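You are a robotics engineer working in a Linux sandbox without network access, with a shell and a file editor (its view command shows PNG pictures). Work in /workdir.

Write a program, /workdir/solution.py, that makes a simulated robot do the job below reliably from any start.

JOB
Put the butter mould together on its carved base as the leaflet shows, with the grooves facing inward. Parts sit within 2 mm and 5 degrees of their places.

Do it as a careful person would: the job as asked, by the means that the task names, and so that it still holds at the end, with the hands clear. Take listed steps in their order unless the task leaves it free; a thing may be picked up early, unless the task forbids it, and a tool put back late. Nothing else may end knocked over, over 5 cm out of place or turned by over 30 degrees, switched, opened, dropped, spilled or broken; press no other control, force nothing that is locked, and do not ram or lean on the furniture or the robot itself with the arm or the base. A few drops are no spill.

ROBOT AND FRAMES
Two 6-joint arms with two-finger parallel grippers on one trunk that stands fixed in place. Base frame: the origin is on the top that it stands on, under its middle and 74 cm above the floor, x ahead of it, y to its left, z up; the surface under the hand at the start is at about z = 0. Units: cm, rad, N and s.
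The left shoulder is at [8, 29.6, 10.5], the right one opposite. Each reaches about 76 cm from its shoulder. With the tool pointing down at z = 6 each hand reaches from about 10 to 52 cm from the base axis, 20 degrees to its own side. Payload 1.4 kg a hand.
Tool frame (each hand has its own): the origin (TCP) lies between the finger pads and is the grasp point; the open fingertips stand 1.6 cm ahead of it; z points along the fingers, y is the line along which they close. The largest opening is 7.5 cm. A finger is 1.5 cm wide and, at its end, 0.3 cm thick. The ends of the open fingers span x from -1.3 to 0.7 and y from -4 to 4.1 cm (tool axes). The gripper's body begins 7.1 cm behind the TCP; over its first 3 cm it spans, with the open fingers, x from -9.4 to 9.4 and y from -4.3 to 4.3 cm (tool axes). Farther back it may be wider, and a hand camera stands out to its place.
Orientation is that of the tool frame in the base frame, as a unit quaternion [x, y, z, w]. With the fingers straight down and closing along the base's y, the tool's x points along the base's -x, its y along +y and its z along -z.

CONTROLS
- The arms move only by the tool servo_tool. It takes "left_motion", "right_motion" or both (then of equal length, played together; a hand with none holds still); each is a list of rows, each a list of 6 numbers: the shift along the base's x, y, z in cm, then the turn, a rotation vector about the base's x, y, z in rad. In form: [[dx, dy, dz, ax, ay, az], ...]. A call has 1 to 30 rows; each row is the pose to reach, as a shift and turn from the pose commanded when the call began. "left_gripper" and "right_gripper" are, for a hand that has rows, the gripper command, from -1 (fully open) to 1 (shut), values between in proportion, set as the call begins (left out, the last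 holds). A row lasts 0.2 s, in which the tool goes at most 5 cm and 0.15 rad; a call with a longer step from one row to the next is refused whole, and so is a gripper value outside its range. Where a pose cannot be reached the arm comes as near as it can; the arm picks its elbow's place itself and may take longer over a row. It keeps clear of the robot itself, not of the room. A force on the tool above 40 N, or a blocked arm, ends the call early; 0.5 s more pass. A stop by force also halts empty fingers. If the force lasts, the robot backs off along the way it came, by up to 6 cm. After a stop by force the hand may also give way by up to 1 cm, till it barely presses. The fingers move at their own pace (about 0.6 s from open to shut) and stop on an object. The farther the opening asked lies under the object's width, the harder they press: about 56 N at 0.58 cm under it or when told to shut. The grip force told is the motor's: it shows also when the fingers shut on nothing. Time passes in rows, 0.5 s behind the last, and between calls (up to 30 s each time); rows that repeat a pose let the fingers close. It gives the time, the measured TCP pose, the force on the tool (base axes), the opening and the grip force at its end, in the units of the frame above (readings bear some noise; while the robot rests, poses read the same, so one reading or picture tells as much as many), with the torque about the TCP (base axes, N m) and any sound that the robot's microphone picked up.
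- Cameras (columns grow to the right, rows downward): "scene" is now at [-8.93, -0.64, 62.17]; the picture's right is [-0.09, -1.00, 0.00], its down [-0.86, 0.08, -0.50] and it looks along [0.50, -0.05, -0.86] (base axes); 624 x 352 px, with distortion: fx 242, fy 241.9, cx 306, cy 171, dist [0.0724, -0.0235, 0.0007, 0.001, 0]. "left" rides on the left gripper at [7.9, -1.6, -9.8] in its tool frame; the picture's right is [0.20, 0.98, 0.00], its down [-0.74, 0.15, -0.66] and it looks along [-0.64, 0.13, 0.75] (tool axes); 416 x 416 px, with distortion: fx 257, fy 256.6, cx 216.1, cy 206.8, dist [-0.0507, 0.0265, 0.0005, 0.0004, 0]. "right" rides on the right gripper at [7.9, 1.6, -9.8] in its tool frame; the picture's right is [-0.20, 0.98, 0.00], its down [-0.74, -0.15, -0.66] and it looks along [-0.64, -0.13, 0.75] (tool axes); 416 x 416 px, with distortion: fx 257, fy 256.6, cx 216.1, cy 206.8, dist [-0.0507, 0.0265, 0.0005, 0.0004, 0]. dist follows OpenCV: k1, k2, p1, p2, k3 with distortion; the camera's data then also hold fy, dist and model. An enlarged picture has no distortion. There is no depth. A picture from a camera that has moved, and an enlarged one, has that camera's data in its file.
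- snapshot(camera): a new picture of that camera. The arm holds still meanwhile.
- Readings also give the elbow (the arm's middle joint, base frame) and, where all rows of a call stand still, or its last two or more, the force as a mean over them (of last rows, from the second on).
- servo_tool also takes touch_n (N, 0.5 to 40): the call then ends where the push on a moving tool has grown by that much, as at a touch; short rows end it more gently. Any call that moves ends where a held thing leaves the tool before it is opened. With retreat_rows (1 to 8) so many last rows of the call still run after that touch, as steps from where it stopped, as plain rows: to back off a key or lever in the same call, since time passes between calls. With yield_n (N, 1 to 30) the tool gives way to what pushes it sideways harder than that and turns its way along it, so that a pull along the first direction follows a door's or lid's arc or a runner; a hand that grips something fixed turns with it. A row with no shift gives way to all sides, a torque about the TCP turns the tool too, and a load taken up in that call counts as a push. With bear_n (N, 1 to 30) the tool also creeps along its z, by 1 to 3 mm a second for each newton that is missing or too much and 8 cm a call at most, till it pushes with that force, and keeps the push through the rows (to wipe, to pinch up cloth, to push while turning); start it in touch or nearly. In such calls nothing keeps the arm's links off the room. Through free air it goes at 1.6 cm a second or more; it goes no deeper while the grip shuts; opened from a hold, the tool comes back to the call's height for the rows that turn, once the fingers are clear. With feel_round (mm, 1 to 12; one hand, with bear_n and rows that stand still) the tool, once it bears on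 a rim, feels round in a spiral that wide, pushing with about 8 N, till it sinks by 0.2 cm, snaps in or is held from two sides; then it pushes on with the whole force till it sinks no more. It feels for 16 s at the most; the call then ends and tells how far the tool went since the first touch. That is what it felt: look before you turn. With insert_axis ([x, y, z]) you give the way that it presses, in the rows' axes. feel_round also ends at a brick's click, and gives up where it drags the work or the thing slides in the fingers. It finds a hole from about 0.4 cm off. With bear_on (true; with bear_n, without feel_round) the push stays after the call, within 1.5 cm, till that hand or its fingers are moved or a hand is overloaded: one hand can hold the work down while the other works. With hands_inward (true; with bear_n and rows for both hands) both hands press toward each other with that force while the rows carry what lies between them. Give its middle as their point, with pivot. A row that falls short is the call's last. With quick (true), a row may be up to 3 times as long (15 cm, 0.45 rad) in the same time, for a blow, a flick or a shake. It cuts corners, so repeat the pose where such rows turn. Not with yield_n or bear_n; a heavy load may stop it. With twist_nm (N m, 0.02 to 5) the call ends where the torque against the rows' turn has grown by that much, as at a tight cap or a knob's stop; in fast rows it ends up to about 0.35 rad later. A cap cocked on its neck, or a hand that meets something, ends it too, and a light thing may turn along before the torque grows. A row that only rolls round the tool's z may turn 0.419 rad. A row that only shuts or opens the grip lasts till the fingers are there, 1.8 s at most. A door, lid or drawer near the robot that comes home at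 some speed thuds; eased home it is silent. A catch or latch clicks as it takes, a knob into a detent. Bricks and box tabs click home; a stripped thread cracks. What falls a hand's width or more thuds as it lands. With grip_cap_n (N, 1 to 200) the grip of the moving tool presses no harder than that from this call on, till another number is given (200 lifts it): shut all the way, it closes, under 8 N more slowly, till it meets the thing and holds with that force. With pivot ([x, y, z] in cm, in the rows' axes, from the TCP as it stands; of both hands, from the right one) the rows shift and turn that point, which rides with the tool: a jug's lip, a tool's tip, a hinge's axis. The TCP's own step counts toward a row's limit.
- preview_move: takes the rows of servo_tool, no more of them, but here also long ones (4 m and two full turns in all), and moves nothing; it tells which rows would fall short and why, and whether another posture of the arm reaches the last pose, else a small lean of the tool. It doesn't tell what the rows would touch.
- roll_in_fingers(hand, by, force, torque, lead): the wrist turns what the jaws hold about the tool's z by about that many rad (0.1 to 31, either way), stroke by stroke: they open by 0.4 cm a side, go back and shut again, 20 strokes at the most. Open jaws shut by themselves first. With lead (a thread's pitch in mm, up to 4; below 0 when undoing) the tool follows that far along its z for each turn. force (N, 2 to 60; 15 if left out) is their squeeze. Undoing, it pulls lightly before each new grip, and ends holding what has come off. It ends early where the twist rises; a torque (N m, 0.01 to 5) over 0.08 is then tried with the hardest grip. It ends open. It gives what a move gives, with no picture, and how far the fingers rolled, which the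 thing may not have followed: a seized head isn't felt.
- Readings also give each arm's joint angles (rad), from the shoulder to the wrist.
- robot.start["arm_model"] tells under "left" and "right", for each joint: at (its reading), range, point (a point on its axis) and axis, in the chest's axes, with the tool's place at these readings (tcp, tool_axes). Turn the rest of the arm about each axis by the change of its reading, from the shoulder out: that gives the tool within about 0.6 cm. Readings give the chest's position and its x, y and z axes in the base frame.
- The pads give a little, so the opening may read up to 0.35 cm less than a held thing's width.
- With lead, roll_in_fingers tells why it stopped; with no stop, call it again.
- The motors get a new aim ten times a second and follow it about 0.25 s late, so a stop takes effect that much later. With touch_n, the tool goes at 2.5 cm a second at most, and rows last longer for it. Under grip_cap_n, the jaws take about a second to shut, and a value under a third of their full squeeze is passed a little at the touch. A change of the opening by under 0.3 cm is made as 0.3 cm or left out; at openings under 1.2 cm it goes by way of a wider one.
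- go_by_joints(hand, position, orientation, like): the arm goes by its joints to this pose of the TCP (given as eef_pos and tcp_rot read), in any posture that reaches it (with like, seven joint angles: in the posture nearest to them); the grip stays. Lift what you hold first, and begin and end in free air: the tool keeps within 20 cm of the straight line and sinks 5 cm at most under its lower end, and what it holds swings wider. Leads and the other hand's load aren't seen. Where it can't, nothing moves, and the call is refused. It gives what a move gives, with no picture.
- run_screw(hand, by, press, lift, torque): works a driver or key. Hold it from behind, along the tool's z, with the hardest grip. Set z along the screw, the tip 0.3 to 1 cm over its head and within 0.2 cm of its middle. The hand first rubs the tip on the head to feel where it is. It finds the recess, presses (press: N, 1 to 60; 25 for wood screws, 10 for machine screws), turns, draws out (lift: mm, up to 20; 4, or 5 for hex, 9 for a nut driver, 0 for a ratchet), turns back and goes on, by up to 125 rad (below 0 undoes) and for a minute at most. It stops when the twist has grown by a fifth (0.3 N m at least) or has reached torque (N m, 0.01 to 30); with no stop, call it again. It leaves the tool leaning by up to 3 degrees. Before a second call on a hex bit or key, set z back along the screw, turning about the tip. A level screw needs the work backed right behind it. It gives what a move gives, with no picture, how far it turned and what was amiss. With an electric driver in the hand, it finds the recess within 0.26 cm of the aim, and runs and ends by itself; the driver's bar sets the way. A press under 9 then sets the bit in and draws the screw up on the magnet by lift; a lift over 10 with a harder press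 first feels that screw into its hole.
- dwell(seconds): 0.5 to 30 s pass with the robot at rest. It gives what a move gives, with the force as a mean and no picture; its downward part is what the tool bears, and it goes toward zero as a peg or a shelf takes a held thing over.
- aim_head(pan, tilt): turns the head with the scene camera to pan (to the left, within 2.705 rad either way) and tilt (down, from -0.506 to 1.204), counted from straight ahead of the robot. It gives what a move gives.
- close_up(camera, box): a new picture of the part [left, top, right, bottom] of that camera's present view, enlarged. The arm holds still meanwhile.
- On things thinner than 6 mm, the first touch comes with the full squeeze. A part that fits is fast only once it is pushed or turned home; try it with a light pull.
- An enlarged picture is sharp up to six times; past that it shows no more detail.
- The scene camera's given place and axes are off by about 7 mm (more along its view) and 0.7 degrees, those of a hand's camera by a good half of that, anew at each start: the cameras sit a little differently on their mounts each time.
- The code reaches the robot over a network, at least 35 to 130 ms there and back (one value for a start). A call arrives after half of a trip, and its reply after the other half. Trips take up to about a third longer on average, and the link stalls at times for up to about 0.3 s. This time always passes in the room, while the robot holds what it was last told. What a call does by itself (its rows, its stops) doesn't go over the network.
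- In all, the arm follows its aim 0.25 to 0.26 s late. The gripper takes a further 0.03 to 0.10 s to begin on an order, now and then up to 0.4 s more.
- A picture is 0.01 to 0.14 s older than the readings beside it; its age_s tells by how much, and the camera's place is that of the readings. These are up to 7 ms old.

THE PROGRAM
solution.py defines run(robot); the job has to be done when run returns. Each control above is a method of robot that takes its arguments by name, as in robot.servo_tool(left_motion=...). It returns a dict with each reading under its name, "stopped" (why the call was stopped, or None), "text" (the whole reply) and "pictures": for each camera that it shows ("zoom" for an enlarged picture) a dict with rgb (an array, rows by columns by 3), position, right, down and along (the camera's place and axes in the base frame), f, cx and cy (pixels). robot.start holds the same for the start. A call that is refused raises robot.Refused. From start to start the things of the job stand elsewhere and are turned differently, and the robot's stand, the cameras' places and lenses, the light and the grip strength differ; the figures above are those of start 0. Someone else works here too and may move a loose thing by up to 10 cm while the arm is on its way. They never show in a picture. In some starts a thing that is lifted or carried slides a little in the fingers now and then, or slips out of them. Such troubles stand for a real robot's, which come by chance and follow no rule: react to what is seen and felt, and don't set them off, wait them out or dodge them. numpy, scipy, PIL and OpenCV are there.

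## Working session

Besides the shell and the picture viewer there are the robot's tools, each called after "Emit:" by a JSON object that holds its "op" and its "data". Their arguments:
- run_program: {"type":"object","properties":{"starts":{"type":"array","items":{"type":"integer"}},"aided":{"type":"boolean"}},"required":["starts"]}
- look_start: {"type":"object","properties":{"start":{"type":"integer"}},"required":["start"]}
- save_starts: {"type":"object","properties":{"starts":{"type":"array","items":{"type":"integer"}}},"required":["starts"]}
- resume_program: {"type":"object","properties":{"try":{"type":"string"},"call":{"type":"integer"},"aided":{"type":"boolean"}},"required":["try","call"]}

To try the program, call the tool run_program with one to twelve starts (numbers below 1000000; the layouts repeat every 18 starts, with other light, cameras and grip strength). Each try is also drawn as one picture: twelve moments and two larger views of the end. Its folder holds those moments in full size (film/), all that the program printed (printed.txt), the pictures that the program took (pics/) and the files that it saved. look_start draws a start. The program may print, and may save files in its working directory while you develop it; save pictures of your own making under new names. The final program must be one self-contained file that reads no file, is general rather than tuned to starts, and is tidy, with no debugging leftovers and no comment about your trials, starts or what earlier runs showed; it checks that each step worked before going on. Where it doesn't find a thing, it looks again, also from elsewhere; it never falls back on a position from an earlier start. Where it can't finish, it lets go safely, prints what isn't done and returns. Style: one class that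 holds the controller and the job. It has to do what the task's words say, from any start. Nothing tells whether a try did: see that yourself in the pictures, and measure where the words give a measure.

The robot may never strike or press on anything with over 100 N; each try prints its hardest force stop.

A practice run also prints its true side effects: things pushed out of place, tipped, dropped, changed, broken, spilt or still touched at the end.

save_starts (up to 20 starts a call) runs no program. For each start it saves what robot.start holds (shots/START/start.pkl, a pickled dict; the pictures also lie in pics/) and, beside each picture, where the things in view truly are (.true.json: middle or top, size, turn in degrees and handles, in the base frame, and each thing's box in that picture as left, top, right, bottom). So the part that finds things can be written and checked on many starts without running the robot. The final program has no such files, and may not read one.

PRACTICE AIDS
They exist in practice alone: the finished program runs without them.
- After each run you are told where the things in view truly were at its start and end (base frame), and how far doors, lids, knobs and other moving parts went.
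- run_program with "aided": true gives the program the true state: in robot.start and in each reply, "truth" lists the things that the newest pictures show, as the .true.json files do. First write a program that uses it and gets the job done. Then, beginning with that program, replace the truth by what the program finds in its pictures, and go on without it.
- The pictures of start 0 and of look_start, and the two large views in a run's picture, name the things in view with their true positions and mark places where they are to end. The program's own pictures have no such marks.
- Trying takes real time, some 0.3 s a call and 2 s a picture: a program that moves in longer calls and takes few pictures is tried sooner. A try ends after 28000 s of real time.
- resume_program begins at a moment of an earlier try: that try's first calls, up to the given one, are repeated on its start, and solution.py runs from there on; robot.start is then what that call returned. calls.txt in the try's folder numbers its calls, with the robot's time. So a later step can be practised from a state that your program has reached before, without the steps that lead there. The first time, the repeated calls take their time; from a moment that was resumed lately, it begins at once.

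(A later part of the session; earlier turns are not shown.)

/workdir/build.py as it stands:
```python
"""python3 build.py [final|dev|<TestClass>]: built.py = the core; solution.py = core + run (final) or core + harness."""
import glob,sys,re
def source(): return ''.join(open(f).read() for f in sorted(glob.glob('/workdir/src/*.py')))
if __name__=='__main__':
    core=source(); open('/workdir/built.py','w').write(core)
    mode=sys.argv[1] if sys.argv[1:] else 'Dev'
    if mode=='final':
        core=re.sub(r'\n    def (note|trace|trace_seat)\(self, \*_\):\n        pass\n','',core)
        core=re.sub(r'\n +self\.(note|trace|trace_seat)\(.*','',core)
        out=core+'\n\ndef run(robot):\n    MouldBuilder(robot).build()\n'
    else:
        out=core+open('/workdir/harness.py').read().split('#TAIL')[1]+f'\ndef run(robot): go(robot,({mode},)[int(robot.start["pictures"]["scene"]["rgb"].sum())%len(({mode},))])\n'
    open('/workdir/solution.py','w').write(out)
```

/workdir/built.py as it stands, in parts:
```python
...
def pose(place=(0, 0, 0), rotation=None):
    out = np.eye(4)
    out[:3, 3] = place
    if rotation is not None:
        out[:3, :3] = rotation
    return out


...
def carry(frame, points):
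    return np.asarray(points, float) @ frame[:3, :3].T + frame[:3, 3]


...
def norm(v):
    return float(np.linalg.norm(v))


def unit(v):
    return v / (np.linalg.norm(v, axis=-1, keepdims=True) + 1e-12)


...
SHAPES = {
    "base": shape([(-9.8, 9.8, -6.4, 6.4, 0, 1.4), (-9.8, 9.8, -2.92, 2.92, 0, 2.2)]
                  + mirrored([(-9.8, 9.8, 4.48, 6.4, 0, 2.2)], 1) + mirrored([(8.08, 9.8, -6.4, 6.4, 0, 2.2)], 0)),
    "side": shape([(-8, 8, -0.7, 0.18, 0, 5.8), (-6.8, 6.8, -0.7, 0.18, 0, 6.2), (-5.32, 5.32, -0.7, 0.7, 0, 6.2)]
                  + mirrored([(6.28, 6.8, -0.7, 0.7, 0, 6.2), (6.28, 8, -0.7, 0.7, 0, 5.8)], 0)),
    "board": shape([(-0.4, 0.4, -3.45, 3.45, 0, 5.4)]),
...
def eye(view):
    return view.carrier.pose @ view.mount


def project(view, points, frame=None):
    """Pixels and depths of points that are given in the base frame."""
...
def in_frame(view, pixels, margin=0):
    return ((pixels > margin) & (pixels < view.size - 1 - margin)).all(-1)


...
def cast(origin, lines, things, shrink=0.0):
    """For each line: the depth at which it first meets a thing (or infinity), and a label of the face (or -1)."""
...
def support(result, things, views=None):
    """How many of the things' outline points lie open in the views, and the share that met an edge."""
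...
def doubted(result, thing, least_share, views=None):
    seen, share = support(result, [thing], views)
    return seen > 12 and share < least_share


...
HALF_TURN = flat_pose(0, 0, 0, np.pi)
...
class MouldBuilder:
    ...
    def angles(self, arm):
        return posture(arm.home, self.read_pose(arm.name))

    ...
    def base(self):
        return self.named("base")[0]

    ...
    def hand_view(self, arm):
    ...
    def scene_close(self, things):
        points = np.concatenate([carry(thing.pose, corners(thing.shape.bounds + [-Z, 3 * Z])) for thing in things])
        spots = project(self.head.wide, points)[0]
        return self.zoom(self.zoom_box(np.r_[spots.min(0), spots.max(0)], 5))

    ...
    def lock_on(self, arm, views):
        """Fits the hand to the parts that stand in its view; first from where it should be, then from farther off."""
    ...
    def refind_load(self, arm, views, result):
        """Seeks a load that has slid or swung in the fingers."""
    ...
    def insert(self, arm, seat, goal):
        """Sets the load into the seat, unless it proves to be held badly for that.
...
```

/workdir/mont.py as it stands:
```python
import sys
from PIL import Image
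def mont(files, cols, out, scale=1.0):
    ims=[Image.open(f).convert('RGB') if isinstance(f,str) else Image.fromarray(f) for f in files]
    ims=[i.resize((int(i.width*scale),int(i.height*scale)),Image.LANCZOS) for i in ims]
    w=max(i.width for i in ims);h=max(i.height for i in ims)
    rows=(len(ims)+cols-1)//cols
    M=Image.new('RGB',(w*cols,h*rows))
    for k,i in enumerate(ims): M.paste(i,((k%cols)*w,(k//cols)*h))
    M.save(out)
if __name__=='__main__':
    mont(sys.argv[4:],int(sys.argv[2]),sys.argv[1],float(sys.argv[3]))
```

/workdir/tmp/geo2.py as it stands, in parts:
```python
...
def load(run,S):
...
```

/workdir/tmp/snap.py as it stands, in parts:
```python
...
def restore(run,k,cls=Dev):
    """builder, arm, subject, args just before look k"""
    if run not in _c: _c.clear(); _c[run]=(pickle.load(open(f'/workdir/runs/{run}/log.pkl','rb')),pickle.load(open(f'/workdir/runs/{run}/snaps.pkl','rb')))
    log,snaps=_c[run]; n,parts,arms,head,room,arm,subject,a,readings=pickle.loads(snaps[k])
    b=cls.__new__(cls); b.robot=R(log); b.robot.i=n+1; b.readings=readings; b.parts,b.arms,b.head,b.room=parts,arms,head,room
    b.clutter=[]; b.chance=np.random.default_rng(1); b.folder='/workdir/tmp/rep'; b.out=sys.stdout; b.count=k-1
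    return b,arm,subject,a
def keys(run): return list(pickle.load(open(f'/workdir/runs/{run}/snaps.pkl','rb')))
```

```bash
cd /workdir && cat tmp/t_flip.py tmp/c_flip.py tmp/snap.py tmp/m.py tmp/m2.py; ls; ls runs 2>/dev/null | tail -30; df -h /workdir | tail -1
```

```text
exec(open('/workdir/tmp/snap.py').read())
import glob
class Q(Dev):
    def note(s,*a): pass
def dark(view,side,things):
    """contrast at the groove mouths"""
    pts=np.array([(sx*5.8,y,z) for sx in(-1,1) for y,z in [(.36,6.2),(.52,6.2)]+[(.7,h) for h in (1.5,2.5,3.5,4.5,5.5)]])
    tri=np.stack([pts,pts-np.sign(pts[:,:1])*X*.9,pts+np.sign(pts[:,:1])*X*.75],1); tri[:,2,1]=np.where(pts[:,2]>6,-.3,tri[:,2,1]); tri[:,2,0]=np.where(pts[:,2]>6,pts[:,0],tri[:,2,0])
    w=carry(side.pose,tri); o=eye(view)[:3,3]; px,d=project(view,w)
    vis=(cast(o,w.reshape(-1,3)-o,things,.01)[0]>.995).reshape(-1,3).all(1)&in_frame(view,px,2).all(1)
    val=cv2.remap(view.layers,px[...,0].astype(np.float32),px[...,1].astype(np.float32),cv2.INTER_LINEAR)
    vis&=(val[:,1:,3]<=0.1).all(1)
    c=np.log((val[:,1:,0].min(1)+.002)/(val[:,0,0]+.002))
    return c[vis&(pts[:,2]>6)],c[vis&(pts[:,2]<6)]
out=[]
for path in sorted(glob.glob('/workdir/runs/02[1234]_start*')):
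    run=path.split('/')[-1]
    if int(run[-3:])%2!=int(sys.argv[1]): continue
    for k in keys(run):
        b,arm,part,a=restore(run,k,Q)
        if part.kind!='side' or part.on_base or arm.load is not None: continue
        moved = min(norm(b.angles(arm) - arm.looked_from), 1.0)
        arm.doubt = arm.doubt + np.diag(np.repeat([0.03 + 0.1 * moved, 0.0005, 0.002 + 0.005 * moved], [3, 3, 6]) ** 2)
        views=[b.hand_view(arm)]; r=b.lock_on(arm,views); p0=part.pose; row=[]; mid=part.shape.bounds.mean(0)
        for ax in (0*Z,Z,Y,X):
            f=p0@swing(mid,ax*np.pi)
            part.pose=f; bond=link(part,None,f,np.repeat([.4,.03],3),mid,f[:3,:3]); res=fit(views,b.parts,[bond],(9,5,3,2),5); s,sh=support(res,[part])
            m=res.found[0] if res.found else None
            raw=(m.open*(2*m.met-1.)).sum() if m else 0
            row.append((s,sh,raw,mismatch(views[0],part,b.parts),*dark(views[0],part,b.parts)))
        out.append((run,k,r is not None,p0[2,2],row))
pickle.dump(out,open(f'/workdir/tmp/flip{sys.argv[1]}.pkl','wb'))
import pickle,numpy as np,sys
np.set_printoptions(precision=2,suppress=True,linewidth=200)
out=sorted(pickle.load(open('/workdir/tmp/flip0.pkl','rb'))+pickle.load(open('/workdir/tmp/flip1.pkl','rb')),key=lambda o:o[:2])
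up=[o for o in out if o[3]>.9]; print(len(out),len(up))
def dk(r): return (np.clip(np.r_[r[4],r[5]],0,.8)-.3).sum()
for name,f in (('share',lambda r:r[1]),('raw',lambda r:r[2]),('dark',dk)):
    m=sorted((f(o[4][0])-f(o[4][1]),o[0][2:3]+o[0][-4:],o[1]) for o in up)
    print(name,' '.join(f'{a:.2f}@{b}/{c}' for a,b,c in m[:12]),'| q',np.quantile([x[0] for x in m],[.1,.25,.5]))
for o in out:
    if o[3]<.9 or o[0].endswith('124') and o[1]<3: print(o[0][2:3],o[0][-3:],o[1],int(o[2]),' '.join(f'|{r[0]:3d} {r[1]:.2f} {r[2]:4.0f} m{r[3]:4.1f} d{dk(r):4.1f}' for r in o[4]))
import sys; sys.path.insert(0,'/workdir')
from dev import *
load_src()
from harness import *
class R(Replay): replay=True
_c={}
def restore(run,k,cls=Dev):
    """builder, arm, subject, args just before look k"""
    if run not in _c: _c.clear(); _c[run]=(pickle.load(open(f'/workdir/runs/{run}/log.pkl','rb')),pickle.load(open(f'/workdir/runs/{run}/snaps.pkl','rb')))
    log,snaps=_c[run]; n,parts,arms,head,room,arm,subject,a,readings=pickle.loads(snaps[k])
    b=cls.__new__(cls); b.robot=R(log); b.robot.i=n+1; b.readings=readings; b.parts,b.arms,b.head,b.room=parts,arms,head,room
    b.clutter=[]; b.chance=np.random.default_rng(1); b.folder='/workdir/tmp/rep'; b.out=sys.stdout; b.count=k-1
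    return b,arm,subject,a
def keys(run): return list(pickle.load(open(f'/workdir/runs/{run}/snaps.pkl','rb')))
import cv2,numpy as np,sys
run=sys.argv[1]; ims=[cv2.imread(f'/workdir/runs/{run}/look{int(k):03d}.jpg') for k in sys.argv[2:]]
rows=[];cur=[]
for i in ims:
    if cur and sum(c.shape[1] for c in cur)+i.shape[1]>1750: rows.append(np.hstack(cur)); cur=[]
    cur.append(i)
rows.append(np.hstack(cur)); w=max(r.shape[1] for r in rows)
cv2.imwrite('/workdir/tmp/a.png',np.vstack([np.pad(r,((0,0),(0,w-r.shape[1]),(0,0))) for r in rows]))
import cv2,numpy as np,sys,glob
ims=[]
for s in sys.argv[1:]:
    r,st,k=s.split('/'); im=cv2.imread(f'/workdir/runs/{r}_start{st}/look{int(k):03d}.jpg')[:620,120:700].copy(); cv2.putText(im,s,(5,20),0,.7,(255,255,255),2); ims.append(im)
while len(ims)%3: ims.append(ims[0]*0)
cv2.imwrite('/workdir/tmp/a.png',np.vstack([np.hstack(ims[i:i+3]) for i in range(0,len(ims),3)]))
__pycache__
build.py
built.py
check.py
dev.py
ed.py
exp_lib.py
harness.py
mont.py
pics
runs
shots
show.sh
solution.py
src
start0
tmp
022_start114
022_start115
022_start116
022_start117
022_start118
022_start119
022_start120
022_start121
022_start122
022_start123
023_start126
023_start127
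023_start128
023_start129
023_start130
023_start132
023_start135
023_start136
023_start137
023_start138
023_start139
023_start142
024_start124
024_start125
024_start126
024_start131
024_start133
024_start135
024_start139
024_start142
/dev/vda        252G   13G   69G  16% /
```

```bash
cd /workdir && python3 tmp/m2.py 024/124/1 024/124/2 021/106/1 021/106/2 022/115/4 022/115/5 && head -30 runs/024_start124/dev.txt
```

```text
17 14s survey: base(42.1,10.6,1.1) board(20.0,10.5,2.7) tie(13.3,-0.8,1.3) side(57.3,35.6,3.1) tie(24.4,27.6,1.3) board(30.2,-0.5,2.7) plunger(60.2,21.6,4.2) side(43.1,45.2,3.1)
17 14s plan side at [57.32 35.6 ] n=1 left cost 1.6 slant 30 twist 0 pad [0. 0. 5.] -> seat [ 0.  -3.7  1.4]
17 14s plan side at [57.32 35.6 ] n=1 left cost 9.2 slant 30 twist 0 pad [0. 0. 5.] -> rest [ 24. -20.  -0.]
17 14s plan side at [43.06 45.25] n=1 left cost 3.1 slant 0 twist 0 pad [0. 0. 5.] -> seat [ 0.  -3.7  1.4]
17 14s plan side at [43.06 45.25] n=1 left cost 0.1 slant 8 twist 0 pad [0. 0. 5.] -> seat [0.  3.7 1.4]
17 14s plan side at [43.06 45.25] n=1 left cost 0.1 slant 8 twist 0 pad [0. 0. 5.] -> seat [0.  3.7 1.4]
21 33s   look1 l sw=0.48 hand[-0.4 -1.1 1.0 | -0.79 0.33 -4.09] st=1.8 side:41,0.99 side:80,0.73
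21 33s plan side at [43.05 45.16] n=1 left cost 0.1 slant 8 twist 0 pad [0. 0. 5.] -> seat [0.  3.7 1.4]
24 37s   look2 l sw=0.14 hand[-1.6 2.3 -0.5 | -0.16 -0.21 -0.13] st=1.0 side:15,1.00 side:112,0.73
27 44s at grip [-0.1 -0.2 0.2 | -0.18 0.11 -0.14] F [0.1, -0.3, -0.7] w 3.39
29 46s plan side at [42.83 45.12] n=1 left cost 0.1 slant 8 twist 0 pad [0. 0. 5.] -> seat [0.  3.7 1.4]
34 54s   look3 l sw=0.22 hand[14.0 -0.5 -2.4 | 1.23 -0.77 -0.33] st=2.3 base:380,0.91 board:27,0.72 side:34,0.99 tie:37,0.92 board:56,0.95 plunger:32,0.96 side:241,0.84 load[1.5 0.1 -0.7 | -0.16 -2.51 -0.06]
38 60s   look4 l sw=0.00 hand[0.1 -0.6 -0.7 | -0.14 0.08 -0.18] st=0.8 base:389,0.93 side:14,1.00 tie:40,0.95 board:93,0.93 plunger:11,1.00 side:211,0.85 load[0.3 0.1 0.1 | -0.16 -2.89 -0.13]
41 64s   look5 l sw=0.00 hand[0.1 0.0 -0.2 | -0.07 0.12 -0.01] st=0.6 base:387,0.93 side:14,1.00 tie:40,0.94 board:94,0.94 side:174,0.80 load[0.1 -0.1 0.0 | -0.16 -0.06 0.10]
41 64s hover seen [-0.3 -0.1 -1.1 | -0.11 0.22 0.08] F [0.9, -0.6, -0.7] w 1.36
42 70s entered [-0.4 -0.5 1.7 | -0.35 -0.20 -0.08] F [1.8, -1.8, -0.1] w 1.36
45 71s   look6 l sw=0.00 hand[-0.1 0.2 0.2 | 0.04 0.03 -0.02] st=0.4 base:390,0.88 side:13,0.96 tie:40,0.97 board:96,0.94 side:152,0.77 load[0.0 0.0 0.1 | 0.02 0.09 -0.04]
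45 71s down seen [-0.5 -0.2 1.3 | -0.41 -0.23 -0.16] F [2.6, -1.7, 2.3] w 1.36
49 74s   look7 l sw=0.00 hand[0.3 -0.5 -0.3 | -0.08 -0.01 -0.08] st=0.5 base:419,0.88 side:13,1.00 tie:40,0.97 board:90,0.94 plunger:23,1.00 side:171,0.88
49 74s seat side 213 0.87 [-0.5 -0.0 0.8 | -0.16 -0.14 -0.13]
49 74s plan side at [57.41 35.67] n=1 left cost 1.6 slant 30 twist 0 pad [0. 0. 5.] -> seat [ 0.  -3.7  1.4]
55 82s   look8 l sw=0.16 hand[0.5 -0.7 0.8 | -0.36 -0.33 0.02] st=0.9 side:93,0.91
55 82s plan side at [57.52 35.68] n=1 left cost 1.6 slant 30 twist 0 pad [0. 0. 5.] -> seat [ 0.  -3.7  1.4]
58 86s   look9 l sw=0.00 hand[-0.1 1.2 -0.8 | 0.07 0.02 0.13] st=0.5 side:101,0.83
61 92s at grip [-1.1 -0.3 -1.5 | -0.02 0.20 -0.14] F [1.9, -0.7, -0.4] w 3.35
63 95s plan side at [57.15 35.49] n=1 left cost 1.3 slant 30 twist -0 pad [0. 0. 5.] -> seat [ 0.  -3.7  1.4]
69 103s   look10 l sw=0.15 hand[-0.3 2.1 0.1 | 0.50 -0.18 0.13] st=1.2 base:279,0.86 side:231,0.89 tie:30,0.93 board:54,1.00 plunger:28,1.00 side:158,0.83 load[2.6 0.1 1.5 | -0.50 -1.47 0.09]
73 110s   look11 l sw=0.00 hand[-0.5 -0.3 0.1 | 0.05 -0.02 -0.02] st=0.4 base:211,0.84 side:263,0.89 tie:35,0.94 board:41,1.00 plunger:35,0.99 side:223,0.79 load[0.1 -0.0 0.7 | 0.03 0.02 0.13]
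76 114s   look12 l sw=0.00 hand[-0.2 -0.2 0.3 | 0.07 -0.02 -0.04] st=0.5 base:243,0.86 side:260,0.88 tie:36,0.96 board:38,0.98 plunger:36,0.99 side:214,0.78 load[-0.0 -0.0 -0.0 | -0.10 -0.15 0.09]
76 114s hover seen [1.1 0.8 1.0 | -0.03 -0.37 0.04] F [-0.9, 0.0, -0.5] w 1.36
```

View /workdir/tmp/a.png

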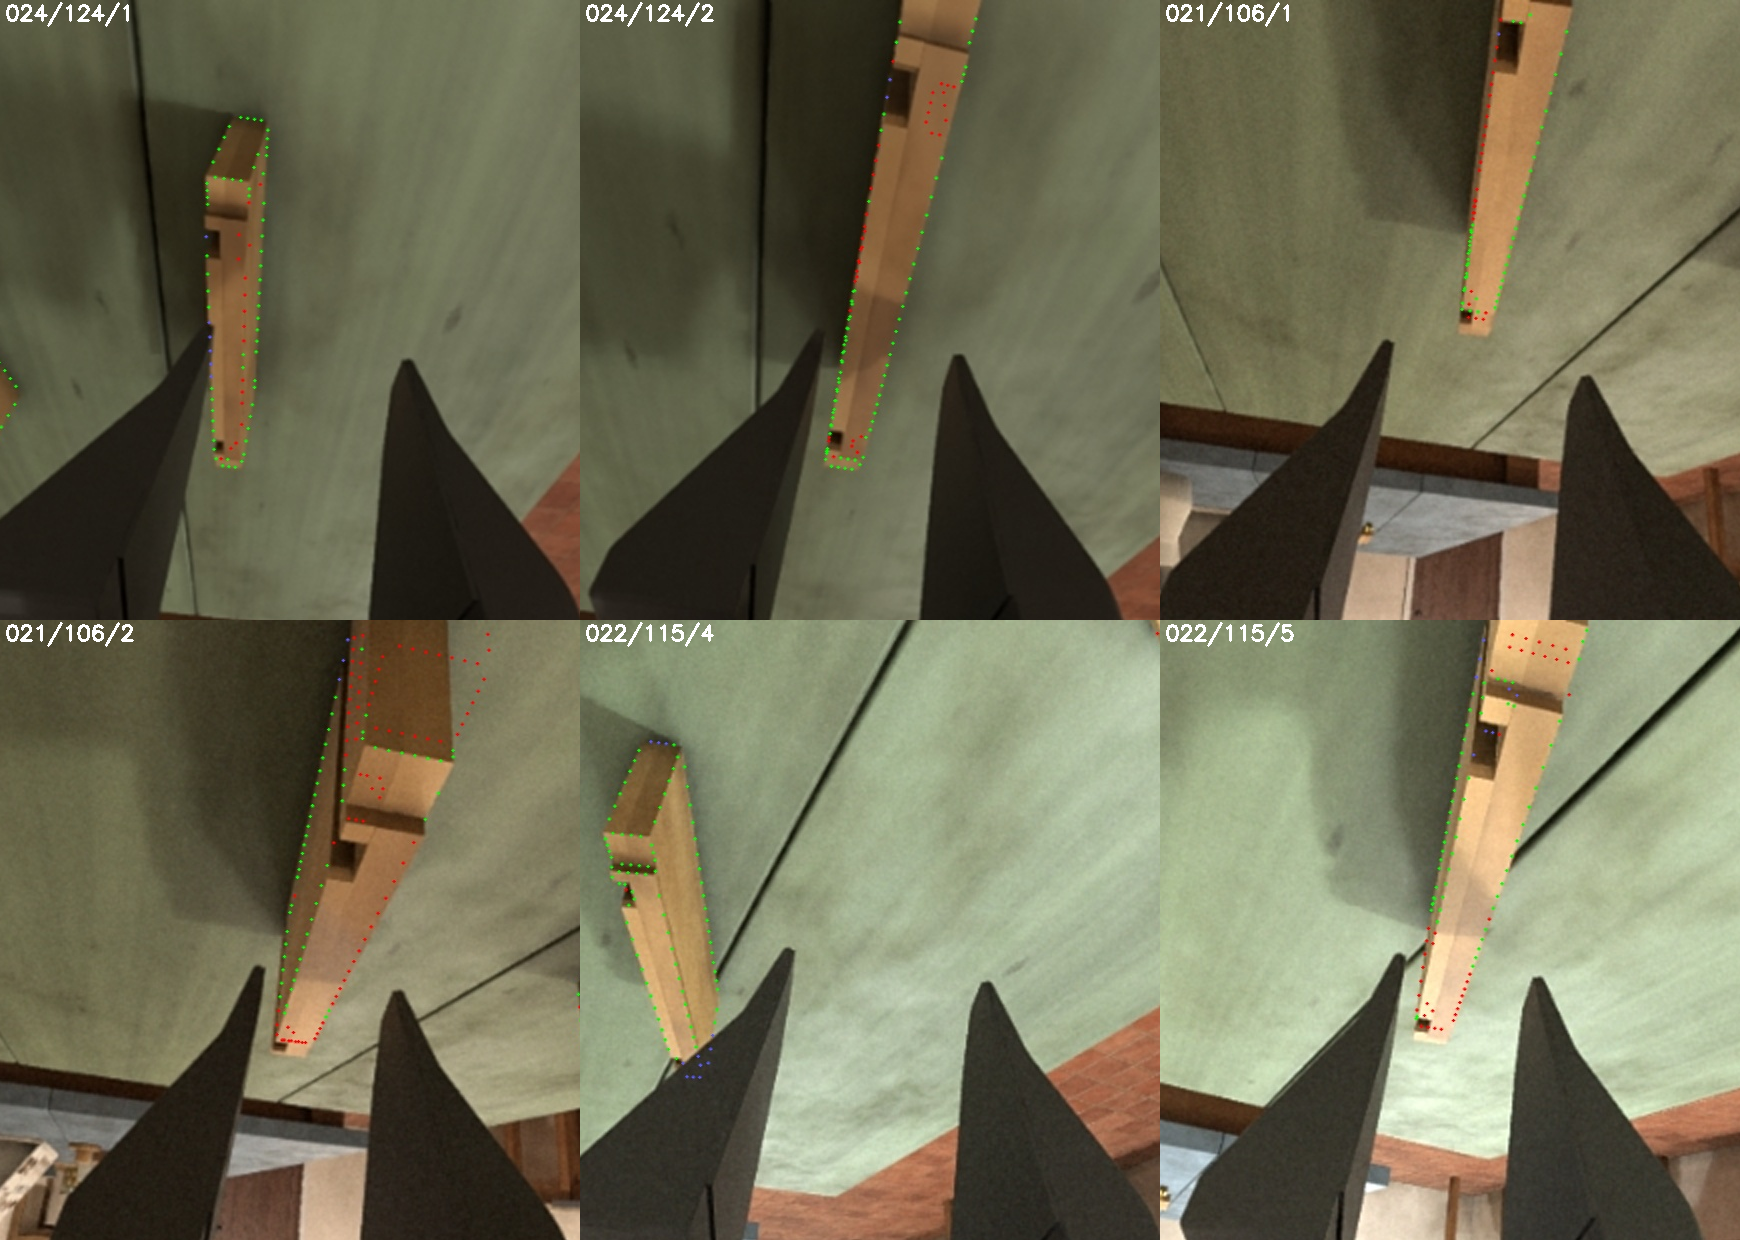

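```bash
cd /workdir && python3 build.py Dev && cat > tmp/t_cache.py <<'E'
exec(open('/workdir/tmp/snap.py').read())
import glob,copy
class Q(Dev):
    def note(s,*a): pass
def slim(v):
    w=Record(layers=v.layers.astype(np.float16),rgb=v.rgb,carrier=Record(pose=v.carrier.pose.copy()),mount=v.mount,size=v.size,focal=v.focal,centre=v.centre,lens=v.lens); return w
out=[]
for path in sorted(glob.glob('/workdir/runs/02[1234]_start*')):
    run=path.split('/')[-1]
    if int(run[-3:])%2!=int(sys.argv[1]): continue
    nb=0
    for k in keys(run):
        b,arm,part,a=restore(run,k,Q)
        held=arm.load is not None and arm.load.kind=='side'
        if not(part.kind=='side' or held):
            if not(arm.load is not None and arm.load.kind=='board' and part.kind=='base' and nb<3): continue
            nb+=1
        moved = min(norm(b.angles(arm) - arm.looked_from), 1.0)
        arm.doubt = arm.doubt + np.diag(np.repeat([0.03 + 0.1 * moved, 0.0005, 0.002 + 0.005 * moved], [3, 3, 6]) ** 2)
        views=[b.hand_view(arm)]
        if part.on_base or arm.load and part is b.base(): views.append(b.scene_close([b.base(), arm.load or part]))
        r=b.lock_on(arm,views)
        if r and arm.load and (doubted(r, arm.load, 0.4) or doubted(r, arm.load, 0.6, views[1:])): r=b.refind_load(arm,views,r)
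        if r is None: continue
        parts=[Record(kind=p.kind,pose=p.pose.copy(),state='held' if p is arm.load else 'seat' if p.on_base else 'loose',subject=p is part,sup=[support(r,[p],[v]) for v in views]) for p in b.parts]
        out.append((run,k,[slim(v) for v in views],parts))
pickle.dump(out,open(f'/workdir/tmp/cache{sys.argv[1]}.pkl','wb'))
E
(OMP_NUM_THREADS=1 timeout 570 python3 tmp/t_cache.py 0 & OMP_NUM_THREADS=1 timeout 570 python3 tmp/t_cache.py 1; wait); ls -la tmp/cache*.pkl; free -g
```

```text
-rw-r--r-- 1 agent agent  629200308 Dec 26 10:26 tmp/cache0.pkl
-rw-r--r-- 1 agent agent 1457476685 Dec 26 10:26 tmp/cache1.pkl
               total        used        free      shared  buff/cache   available
Mem:               3           0           2           0           0           3
Swap:              0           0           0
```

```bash
cd /workdir && cat > tmp/conv.py <<'E'
import pickle,sys,numpy as np,os
os.makedirs('/workdir/tmp/cache',exist_ok=True)
out=pickle.load(open(f'/workdir/tmp/cache{sys.argv[1]}.pkl','rb'))
for o in out: pickle.dump(o,open(f'/workdir/tmp/cache/{o[0]}_{o[1]:03d}.pkl','wb'))
print(len(out))
E
python3 tmp/conv.py 0; python3 tmp/conv.py 1; rm tmp/cache0.pkl tmp/cache1.pkl
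cat > tmp/t_g.py <<'E'
import sys,pickle,glob; sys.path.insert(0,'/workdir')
from built import *
SL=np.arange(-2,2.01,.25)
MOUTH=[[(5.8,y,6.2),(4.9,y,6.2),(5.8,-.3,6.2)] for y in (.36,.52)]+[[(5.8,.7,z),(4.9,.7,z),(6.6,.7,z)] for z in (1.5,2.5,3.5,4.5,5.5)]
MOUTH=np.array(MOUTH); MOUTH=np.r_[MOUTH,MOUTH*(-1,1,1)]
def contrasts(view,side,things):
    w=carry(side.pose,MOUTH); o=eye(view)[:3,3]; px,d=project(view,w)
    vis=(cast(o,w.reshape(-1,3)-o,things,.01)[0]>.995).reshape(-1,3).all(1)&in_frame(view,px,2).all(1)&(d>2).all(1)
    val=cv2.remap(view.layers,px[...,0].astype(np.float32),px[...,1].astype(np.float32),cv2.INTER_LINEAR)
    c=np.log((val[:,1:,0].min(1)+.002)/(val[:,0,0]+.002))
    nrm=np.where(MOUTH[:,0,2:]>6,side.pose[:3,2],side.pose[:3,1]); cos=(unit(o-w[:,0])*nrm).sum(1)
    return np.c_[vis,c,val[:,1:,2].min(1),val[:,1:,3].max(1),val[:,0,2],val[:,0,3],cos,view.focal[0]/d[:,0]]
res=[]
for f in sorted(glob.glob('/workdir/tmp/cache/*.pkl')):
    run,k,views,parts=pickle.load(open(f,'rb'))
    for p in parts: p.shape=SHAPES[p.kind]
    for vi,v in enumerate(views):
        v.layers=v.layers.astype(np.float32)
        for n,p in enumerate(parts):
            if p.kind!='side' or p.sup[vi][0]<20: continue
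            p0=p.pose; a=[]
            for fl in (np.eye(4),HALF_TURN):
                row=[]
                for s in SL:
                    p.pose=p0@pose(X*s)@fl; row.append(contrasts(v,p,parts))
                a.append(row)
            p.pose=p0
            res.append(Record(run=run,k=k,vi=vi,n=n,state=p.state,subject=p.subject,sup=p.sup[vi],up=p0[2,2],a=np.array(a,np.float32)))
pickle.dump(res,open('/workdir/tmp/g.pkl','wb')); print(len(res))
E
time python3 tmp/t_g.py
```

```text
404
1179Traceback (most recent call last):
  File "/workdir/tmp/conv.py", line 3, in <module>
    out=pickle.load(open(f'/workdir/tmp/cache{sys.argv[1]}.pkl','rb'))
EOFError: Ran out of input

real	0m20.849s
user	0m20.000s
sys	0m0.330s
```

```bash
cd /workdir && sed -i 's|        out.append((run,k,\[slim(v) for v in views\],parts))|        pickle.dump((run,k,[slim(v) for v in views],parts),open(f"/workdir/tmp/cache/{run}_{k:03d}.pkl","wb"))|; /^pickle.dump(out/d' tmp/t_cache.py && sed -i 's|    nb=0|    nb=0\n    if glob.glob(f"/workdir/tmp/cache/{run}_*"): continue|' tmp/t_cache.py && OMP_NUM_THREADS=1 timeout 570 python3 tmp/t_cache.py 1; ls tmp/cache | wc -l; python3 tmp/t_g.py
```

```text
404
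1179
```

```bash
cd /workdir && ls tmp/cache | cut -c1-12 | uniq -c | tr '\n' ' '; ls runs | grep -E '^02[1234]' | tr '\n' ' '; cat tmp/t_cache.py | head -20
```

```text
     17 021_start101      17 021_start103      17 021_start105      17 021_start107      22 021_start109      17 021_start111      17 022_start113      22 022_start115      17 022_start117      17 022_start119      17 022_start121      17 022_start123      19 023_start127      24 023_start129      19 023_start135      19 023_start137      19 023_start139      17 024_start125      17 024_start131      22 024_start133      17 024_start135      17 024_start139 021_start100 021_start101 021_start102 021_start103 021_start104 021_start105 021_start106 021_start107 021_start108 021_start109 021_start110 021_start111 022_start112 022_start113 022_start114 022_start115 022_start116 022_start117 022_start118 022_start119 022_start120 022_start121 022_start122 022_start123 023_start126 023_start127 023_start128 023_start129 023_start130 023_start132 023_start135 023_start136 023_start137 023_start138 023_start139 023_start142 024_start124 024_start125 024_start126 024_start131 024_start133 024_start135 024_start139 024_start142 exec(open('/workdir/tmp/snap.py').read())
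import glob,copy
class Q(Dev):
    def note(s,*a): pass
def slim(v):
    w=Record(layers=v.layers.astype(np.float16),rgb=v.rgb,carrier=Record(pose=v.carrier.pose.copy()),mount=v.mount,size=v.size,focal=v.focal,centre=v.centre,lens=v.lens); return w
out=[]
for path in sorted(glob.glob('/workdir/runs/02[1234]_start*')):
    run=path.split('/')[-1]
    if int(run[-3:])%2!=int(sys.argv[1]): continue
    nb=0
    if glob.glob(f"/workdir/tmp/cache/{run}_*"): continue
    for k in keys(run):
        b,arm,part,a=restore(run,k,Q)
        held=arm.load is not None and arm.load.kind=='side'
        if not(part.kind=='side' or held):
            if not(arm.load is not None and arm.load.kind=='board' and part.kind=='base' and nb<3): continue
            nb+=1
        moved = min(norm(b.angles(arm) - arm.looked_from), 1.0)
        arm.doubt = arm.doubt + np.diag(np.repeat([0.03 + 0.1 * moved, 0.0005, 0.002 + 0.005 * moved], [3, 3, 6]) ** 2)
```

```bash
cd /workdir && OMP_NUM_THREADS=1 timeout 570 python3 tmp/t_cache.py 0; ls tmp/cache | wc -l; python3 tmp/t_g.py
cat > tmp/c_g.py <<'E'
import sys,pickle; sys.path.insert(0,'/workdir')
from built import *
np.set_printoptions(precision=2,suppress=True,linewidth=200)
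res=pickle.load(open('/workdir/tmp/g.pkl','rb')); SL=np.arange(-2,2.01,.25)
top=np.array([1,1,0,0,0,0,0]*2,bool)
def score(a,sel,off):
    ok=(a[...,0]>0)&(a[...,2]>.5)&(a[...,3]<.1)&(a[...,6]>.15)&sel
    return (ok*(np.clip(a[...,1],0,.8)-off)).sum(-1)
def rep(name,f):
    print('==',name)
    for st in('loose','held','seat'):
        for vi in (0,1):
            m=sorted((f(r),r.run[2:3]+r.run[-4:],r.k,r.n) for r in res if r.state==st and r.vi==vi and r.up>.9 and not r.run.endswith('124') and not(r.run=='023_start142' and r.k<3))
            bad=[round(float(f(r)),1) for r in res if r.state==st and r.vi==vi and r.run.endswith('124') and r.n==7 and r.k<19]
            if m: print(st,vi,len(m),' '.join(f'{a:.1f}@{b}/{c}' for a,b,c,_ in m[:6]),'| q',np.quantile([x[0] for x in m],[.1,.25,.5]),'BAD',bad)
for nm,sel,off in(('top',top,0),('face',~top,.2),('all',top|True,.2)):
    for w in (0,8):
        def f(r):
            s=score(r.a,sel,off)[:,8-w:9+w].max(1); return s[0]-s[1]
        rep(f'{nm} w={w}',f)
E
python3 tmp/c_g.py
```

```text
812
2289
== top w=0
loose 0 326 -0.2@4t133/16 -0.1@4t133/20 -0.1@4t133/19 0.0@1t100/4 0.0@1t100/5 0.0@1t100/6 | q [0.   1.46 1.6 ] BAD [-3.2, -3.2]
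loose 1 52 0.0@1t101/4 0.0@1t101/5 0.0@1t101/6 0.0@1t101/7 0.0@1t108/5 0.0@1t108/6 | q [0.  0.  1.6] BAD []
held 0 341 -0.2@2t115/15 -0.1@4t131/12 -0.1@4t131/13 0.0@1t100/3 0.0@1t106/19 0.0@2t121/10 | q [0.68 1.49 1.6 ] BAD [-3.2, -3.1, -3.2, -3.2]
held 1 331 -0.4@4t139/10 0.0@1t100/3 0.0@1t103/10 0.0@1t110/3 0.0@1t111/3 0.0@2t117/3 | q [0.72 1.25 1.6 ] BAD [-3.2, -3.0, -3.1, -3.0]
seat 0 570 -0.4@1t102/8 0.0@1t100/20 0.0@1t101/13 0.0@1t102/19 0.0@1t103/19 0.0@1t106/20 | q [0.57 1.52 1.6 ] BAD [-2.5, -1.4, -0.3, -0.2, -0.2, -1.4, -3.2, -1.6]
seat 1 528 -1.6@3t136/25 0.0@1t105/18 0.0@1t105/19 0.0@1t108/10 0.0@1t109/15 0.0@1t110/18 | q [1.06 1.6  2.56] BAD [-2.8, -3.2, -3.2, -3.2, -3.2, -3.2, -3.2, -3.2]
== top w=8
loose 0 326 -1.3@2t117/5 -0.6@4t131/2 -0.5@2t117/4 -0.5@3t127/7 -0.5@2t117/6 -0.3@1t109/7 | q [0.   0.96 1.6 ] BAD [-2.6, -2.9]
loose 1 52 -0.7@4t126/7 -0.7@1t108/6 -0.6@1t108/7 -0.6@1t108/5 -0.4@3t127/7 0.0@3t127/9 | q [0.   0.49 0.93] BAD []
held 0 341 -1.0@3t128/19 -0.9@3t128/20 -0.9@3t128/17 -0.8@3t128/18 -0.6@4t131/10 -0.3@3t142/18 | q [0.8  1.26 1.59] BAD [-2.8, -3.0, -3.0, -3.1]
held 1 331 -0.8@4t139/10 -0.8@1t103/10 -0.8@4t125/13 -0.5@2t121/10 -0.5@3t129/7 -0.3@2t119/11 | q [0.32 0.84 1.26] BAD [-1.6, -2.1, -1.8, -2.4]
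seat 0 570 -1.6@3t139/25 -0.9@3t129/12 -0.8@2t123/17 -0.8@1t105/19 -0.6@2t123/19 -0.3@2t120/8 | q [0.41 1.25 1.6 ] BAD [-2.5, -1.1, -0.2, -0.1, -0.1, -0.9, -2.5, -2.4]
seat 1 528 -1.6@2t115/22 -1.3@3t136/25 -1.2@1t110/18 -1.0@3t135/23 -1.0@4t135/18 -0.9@2t114/19 | q [0.22 1.1  2.24] BAD [-2.3, -1.8, -2.0, -1.9, -2.1, -2.1, -2.0, -2.3]
== face w=0
loose 0 326 -1.0@4t133/20 0.0@1t100/1 0.0@1t100/2 0.0@1t100/5 0.0@1t100/6 0.0@1t100/9 | q [0. 0. 0.] BAD [0.0, 0.0]
loose 1 52 0.0@1t100/4 0.0@1t100/5 0.0@1t100/6 0.0@1t100/7 0.0@1t101/4 0.0@1t101/5 | q [0. 0. 0.] BAD []
held 0 341 0.0@1t100/3 0.0@1t100/4 0.0@1t100/5 0.0@1t100/6 0.0@1t100/10 0.0@1t100/11 | q [0. 0. 0.] BAD [0.0, 0.0, 0.0, 0.0]
held 1 331 0.0@1t105/3 0.0@1t105/4 0.0@1t105/5 0.0@1t105/6 0.0@1t108/4 0.0@1t108/5 | q [0.   1.85 2.  ] BAD [-6.0, -6.0, -6.0, -6.0]
seat 0 570 0.0@1t100/7 0.0@1t100/10 0.0@1t100/14 0.0@1t101/7 0.0@1t101/14 0.0@1t102/7 | q [0.   0.96 3.  ] BAD [0.0, -1.0, -1.0, -0.9, -1.2, -1.0, -6.0, -3.0]
seat 1 528 0.0@1t105/7 0.0@1t105/10 0.0@1t105/11 0.0@1t105/12 0.0@1t105/13 0.0@1t105/14 | q [0.   1.88 1.98] BAD [-6.0, -6.0, -6.0, -6.0, -6.0, -6.0, -6.0, -6.0]
== face w=8
loose 0 326 0.0@1t100/1 0.0@1t100/1 0.0@1t100/2 0.0@1t100/2 0.0@1t100/4 0.0@1t100/5 | q [0. 0. 0.] BAD [0.0, 0.0]
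loose 1 52 0.0@1t100/4 0.0@1t100/5 0.0@1t100/6 0.0@1t100/7 0.0@1t101/4 0.0@1t101/5 | q [0. 0. 0.] BAD []
held 0 341 0.0@1t100/3 0.0@1t100/4 0.0@1t100/5 0.0@1t100/6 0.0@1t100/10 0.0@1t100/11 | q [0. 0. 0.] BAD [0.0, 0.0, 0.0, 0.0]
held 1 331 0.0@1t105/3 0.0@1t105/4 0.0@1t105/5 0.0@1t105/6 0.0@1t108/4 0.0@1t108/5 | q [0.   0.91 1.54] BAD [-6.0, -6.0, -6.0, -6.0]
seat 0 570 0.0@1t100/7 0.0@1t100/10 0.0@1t100/14 0.0@1t101/7 0.0@1t101/14 0.0@1t102/7 | q [0.   0.69 3.  ] BAD [0.0, -0.2, -0.8, -0.8, -0.8, -0.5, -6.0, -3.0]
seat 1 528 0.0@1t105/7 0.0@1t105/10 0.0@1t105/11 0.0@1t105/12 0.0@1t105/13 0.0@1t105/14 | q [0.   1.11 1.4 ] BAD [-6.0, -6.0, -6.0, -6.0, -6.0, -6.0, -6.0, -6.0]
== all w=0
loose 0 326 -1.1@4t133/20 -0.2@4t133/16 -0.1@4t133/19 0.0@1t100/5 0.0@1t100/6 0.0@1t101/3 | q [0.49 1.96 3.18] BAD [-3.2, -3.2]
loose 1 52 0.0@1t101/4 0.0@1t101/5 0.0@1t101/6 0.0@1t101/7 0.0@1t108/5 0.0@1t108/6 | q [0.  0.  1.6] BAD []
held 0 341 -0.4@2t121/10 -0.4@4t133/12 -0.4@4t133/11 -0.2@2t115/15 -0.2@3t142/18 0.0@1t100/3 | q [0.71 1.49 1.6 ] BAD [-3.2, -3.1, -3.2, -3.2]
held 1 331 0.0@4t131/10 0.6@3t126/12 0.6@4t126/10 0.8@2t117/3 0.8@3t135/8 0.9@2t117/6 | q [1.6  2.88 3.86] BAD [-9.2, -9.0, -8.9, -8.6]
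seat 0 570 0.0@3t128/17 0.0@4t133/21 0.3@3t130/15 0.6@2t114/10 0.8@2t116/11 0.9@4t133/31 | q [1.66 2.88 4.5 ] BAD [-2.5, -2.4, -1.3, -1.1, -1.4, -2.0, -9.2, -4.6]
seat 1 528 0.0@2t113/17 0.0@2t113/19 0.0@2t114/19 0.0@2t123/17 0.0@3t127/13 0.0@4t131/19 | q [2.38 3.6  4.65] BAD [-8.8, -9.2, -9.2, -9.2, -9.2, -9.2, -9.2, -9.2]
== all w=8
loose 0 326 0.0@1t100/4 0.0@1t100/5 0.0@1t100/6 0.0@1t101/3 0.0@1t101/4 0.0@1t101/5 | q [0.77 1.45 2.46] BAD [-2.6, -2.8]
loose 1 52 -0.3@3t127/7 -0.3@4t126/7 -0.3@1t108/6 -0.2@1t108/7 -0.2@1t108/5 0.0@1t101/4 | q [0.   0.81 1.2 ] BAD []
held 0 341 -0.6@3t128/19 -0.5@3t128/20 -0.5@3t128/17 -0.4@3t128/18 -0.1@3t142/18 -0.0@4t131/10 | q [0.83 1.2  1.6 ] BAD [-2.8, -2.8, -2.8, -2.8]
held 1 331 0.0@4t131/10 0.2@4t135/6 0.3@4t135/3 0.4@2t117/3 0.5@4t126/10 0.5@4t135/4 | q [1.29 2.26 3.35] BAD [-7.2, -7.7, -7.4, -8.0]
seat 0 570 0.0@3t128/17 0.0@4t133/21 0.2@2t122/12 0.3@2t112/9 0.3@1t111/9 0.3@3t128/11 | q [2.01 2.64 3.73] BAD [-2.4, -1.3, -1.2, -1.0, -1.0, -1.8, -8.5, -4.6]
seat 1 528 -0.3@4t131/19 -0.3@2t113/18 -0.2@2t113/19 -0.1@4t133/22 0.0@2t113/17 0.0@3t127/13 | q [2.22 3.   3.98] BAD [-8.3, -7.8, -8.0, -7.9, -8.1, -8.1, -8.0, -8.3]
```

```bash
cd /workdir && cat >> tmp/c_g.py <<'E'
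print()
for r in res:
    s=score(r.a,top|True,.2)[0]
    if r.vi==0 and s.max()>s[8]+.9 and abs(SL[s.argmax()])>.3 and (r.state!='loose' or r.subject) and r.state!='seat': print(r.run,r.k,r.state,r.sup[0],round(r.sup[1],2),SL[s.argmax()],s[2:-2].round(1))
E
python3 tmp/c_g.py | sed -n '/^$/,$p'; cat dev.py | head -50
```

```text
021_start100 3 held 87 0.91 0.5 [-0.4 -0.4 -0.4 -0.4  0.3  1.2 -0.4  0.8  1.8 -0.8 -0.8 -0.8 -0.8]
021_start106 1 loose 76 0.8 -1.5 [ 2.4  2.4  2.4  0.9 -0.7 -0.8 -0.4 -0.4 -0.4 -0.4 -0.4 -0.4 -0.4]
021_start106 2 loose 141 0.36 -2.0 [ 1.2  1.2 -0.4 -0.4 -0.4 -0.4 -0.1 -0.4 -0.4 -0.4  0.3  0.1 -0.2]
021_start106 16 loose 71 0.84 -1.5 [ 1.2  1.2  0.7 -0.3 -0.2 -0.3 -0.4 -0.4 -0.4 -0.4 -0.4 -0.4 -0.4]
021_start106 17 loose 112 0.7 -1.0 [-0.8  0.8  1.   0.8  0.2 -0.6 -0.6 -0.6  0.1  0.8  0.8  0.8  0.2]
021_start106 19 held 96 0.49 1.0 [-0.4 -0.2 -0.2 -0.4 -0.4 -0.4 -0.2 -0.2  0.3  0.7  0.8  0.1 -0.1]
021_start106 20 held 102 0.48 0.5 [-0.2 -0.4 -0.4 -0.4 -0.4 -0.4 -0.1  0.3  1.1  0.8  0.2  0.   0. ]
021_start106 23 loose 114 0.29 0.75 [-0.1 -0.1 -0.4 -0.4 -0.4 -0.2  0.1  0.6  0.8  1.1  0.4 -0.1  0. ]
022_start115 5 loose 101 0.57 -1.25 [-0.1  1.2  1.2  1.2  1.2 -0.4 -0.4 -0.4 -0.4 -0.4 -0.4 -0.4  0. ]
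022_start121 10 held 100 0.76 0.5 [-0.4 -0.4 -0.4 -0.4 -0.4  0.8 -0.4 -0.4  1.2 -0.2  0.  -0.4 -0.4]
023_start136 21 loose 126 0.96 0.5 [-0.4 -0.4 -0.8 -0.8 -0.8 -0.8 -0.6  0.5  0.8 -0.8 -0.6 -0.6 -0.8]
024_start125 6 held 96 0.89 0.5 [-0.4 -0.4 -0.4 -0.4 -0.3  1.1  1.   2.1  2.4 -0.6 -0.4 -0.4 -0.8]
024_start125 9 held 75 0.83 0.5 [-0.4 -0.4 -0.4 -0.4 -0.3  1.2  1.2  1.2  2.2 -0.8 -0.8 -0.8 -0.8]
024_start131 1 loose 104 0.57 0.5 [-0.8 -0.8 -0.8 -0.8 -0.6 -0.6  0.8  0.9  2.4  1.7  0.8  0.8 -0.6]
024_start131 11 held 105 0.91 -2.0 [-0.2 -0.2  0.  -0.4  1.1  0.1 -0.4 -0.4 -0.4 -0.4 -0.4 -0.4 -0.4]
024_start131 12 held 112 0.93 -2.0 [-0.2 -0.2 -0.1 -0.4  1.1  0.1 -0.4 -0.4 -0.4 -0.4 -0.4 -0.4 -0.4]
024_start131 13 held 93 0.89 -2.0 [-0.2 -0.2 -0.2 -0.4  0.6  0.5 -0.4 -0.4 -0.4 -0.4 -0.4 -0.4 -0.4]
024_start133 16 loose 109 0.73 -1.75 [ 1.2  1.2  1.2  1.2 -0.4 -0.4 -0.4 -0.4 -0.4 -0.4 -0.4 -0.4 -0.2]
024_start133 17 held 120 0.52 -0.5 [-0.4 -0.4  1.2  1.1  1.4 -0.4  0.2  0.2  0.1 -0.4 -0.4 -0.4 -0.6]
024_start133 18 held 126 0.56 -0.75 [-0.4 -0.4  1.   1.2  1.2 -0.4 -0.2  0.2  0.1  0.2  0.2  0.2  0.2]
024_start133 19 loose 111 0.67 -0.75 [-0.8 -0.3  2.   2.4  1.   0.3 -0.8 -0.8 -0.8 -0.8 -0.8 -0.8 -0.8]
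024_start133 20 loose 105 0.67 -0.75 [ 0.4  3.7  3.6  4.1 -0.8 -1.2 -1.4 -1.4 -1.4 -1.4 -1.4 -1.3 -1.3]
024_start133 21 loose 115 0.74 -0.75 [ 0.2  0.5  0.9  1.2 -0.4 -0.4 -0.4 -0.4 -0.4 -0.4 -0.4 -0.4 -0.4]
import sys,pickle,json,time,glob,os
sys.path.insert(0,'/workdir')
from mont import mont
def load_src(names=None):
    import build,importlib
    open('/workdir/built.py','w').write(build.source())
    import built
    return vars(built)
def draw(G,view,things,scale=2,marks=None):
    import cv2,numpy as np
    im=cv2.resize(view.rgb,None,fx=scale,fy=scale,interpolation=cv2.INTER_CUBIC)
    if marks is None:
        if not things: return im
        m=G['outline'](view,things,4)
        for p in m.pixels: cv2.circle(im,tuple(np.round(((p+.5)*scale-.5)*8).astype(int)),4,(0,255,255),-1,cv2.LINE_AA,3)
    else:
        for p,o,me in zip(marks.pixels,marks.open,marks.met):
            c=(90,90,255) if not o else (0,255,0) if me else (255,0,0)
            cv2.circle(im,tuple(np.round(((p+.5)*scale-.5)*8).astype(int)),8,c,-1,cv2.LINE_AA,3)
    return im
class Replay:
    def __init__(s,log): s.log=log; s.i=1; s.start=log[0][2]; s.Refused=KeyError
    def __getattr__(s,n):
        def f(**kw):
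            e=s.log[s.i]; assert e[0]==n,(s.i,e[0],n); s.i+=1; return e[2]
        return f
def truth_of(layout,G):
    import numpy as np
    return [G['new_part'](o['name'].split()[-1],G['flat_pose'](*o['centre'][:2],0,np.radians(o['yaw']))) for o in layout if o['name'].split()[-1] in G['SHAPES']]
def compare(G,parts,truth):
    import numpy as np
    out=[]
    for p in parts:
        t=min((t for t in truth if t.kind==p.kind),key=lambda t:np.linalg.norm(t.pose[:3,3]-p.pose[:3,3]))
        g=min((G['gap'](p.pose,t.pose@G['flat_pose'](0,0,0,a)) for a in((0,) if p.kind=='side' else(0,np.pi))),key=lambda g:np.linalg.norm(g[3:]))
        out.append(np.r_[g[:3],np.degrees(g[3:])])
    return np.array(out)
```

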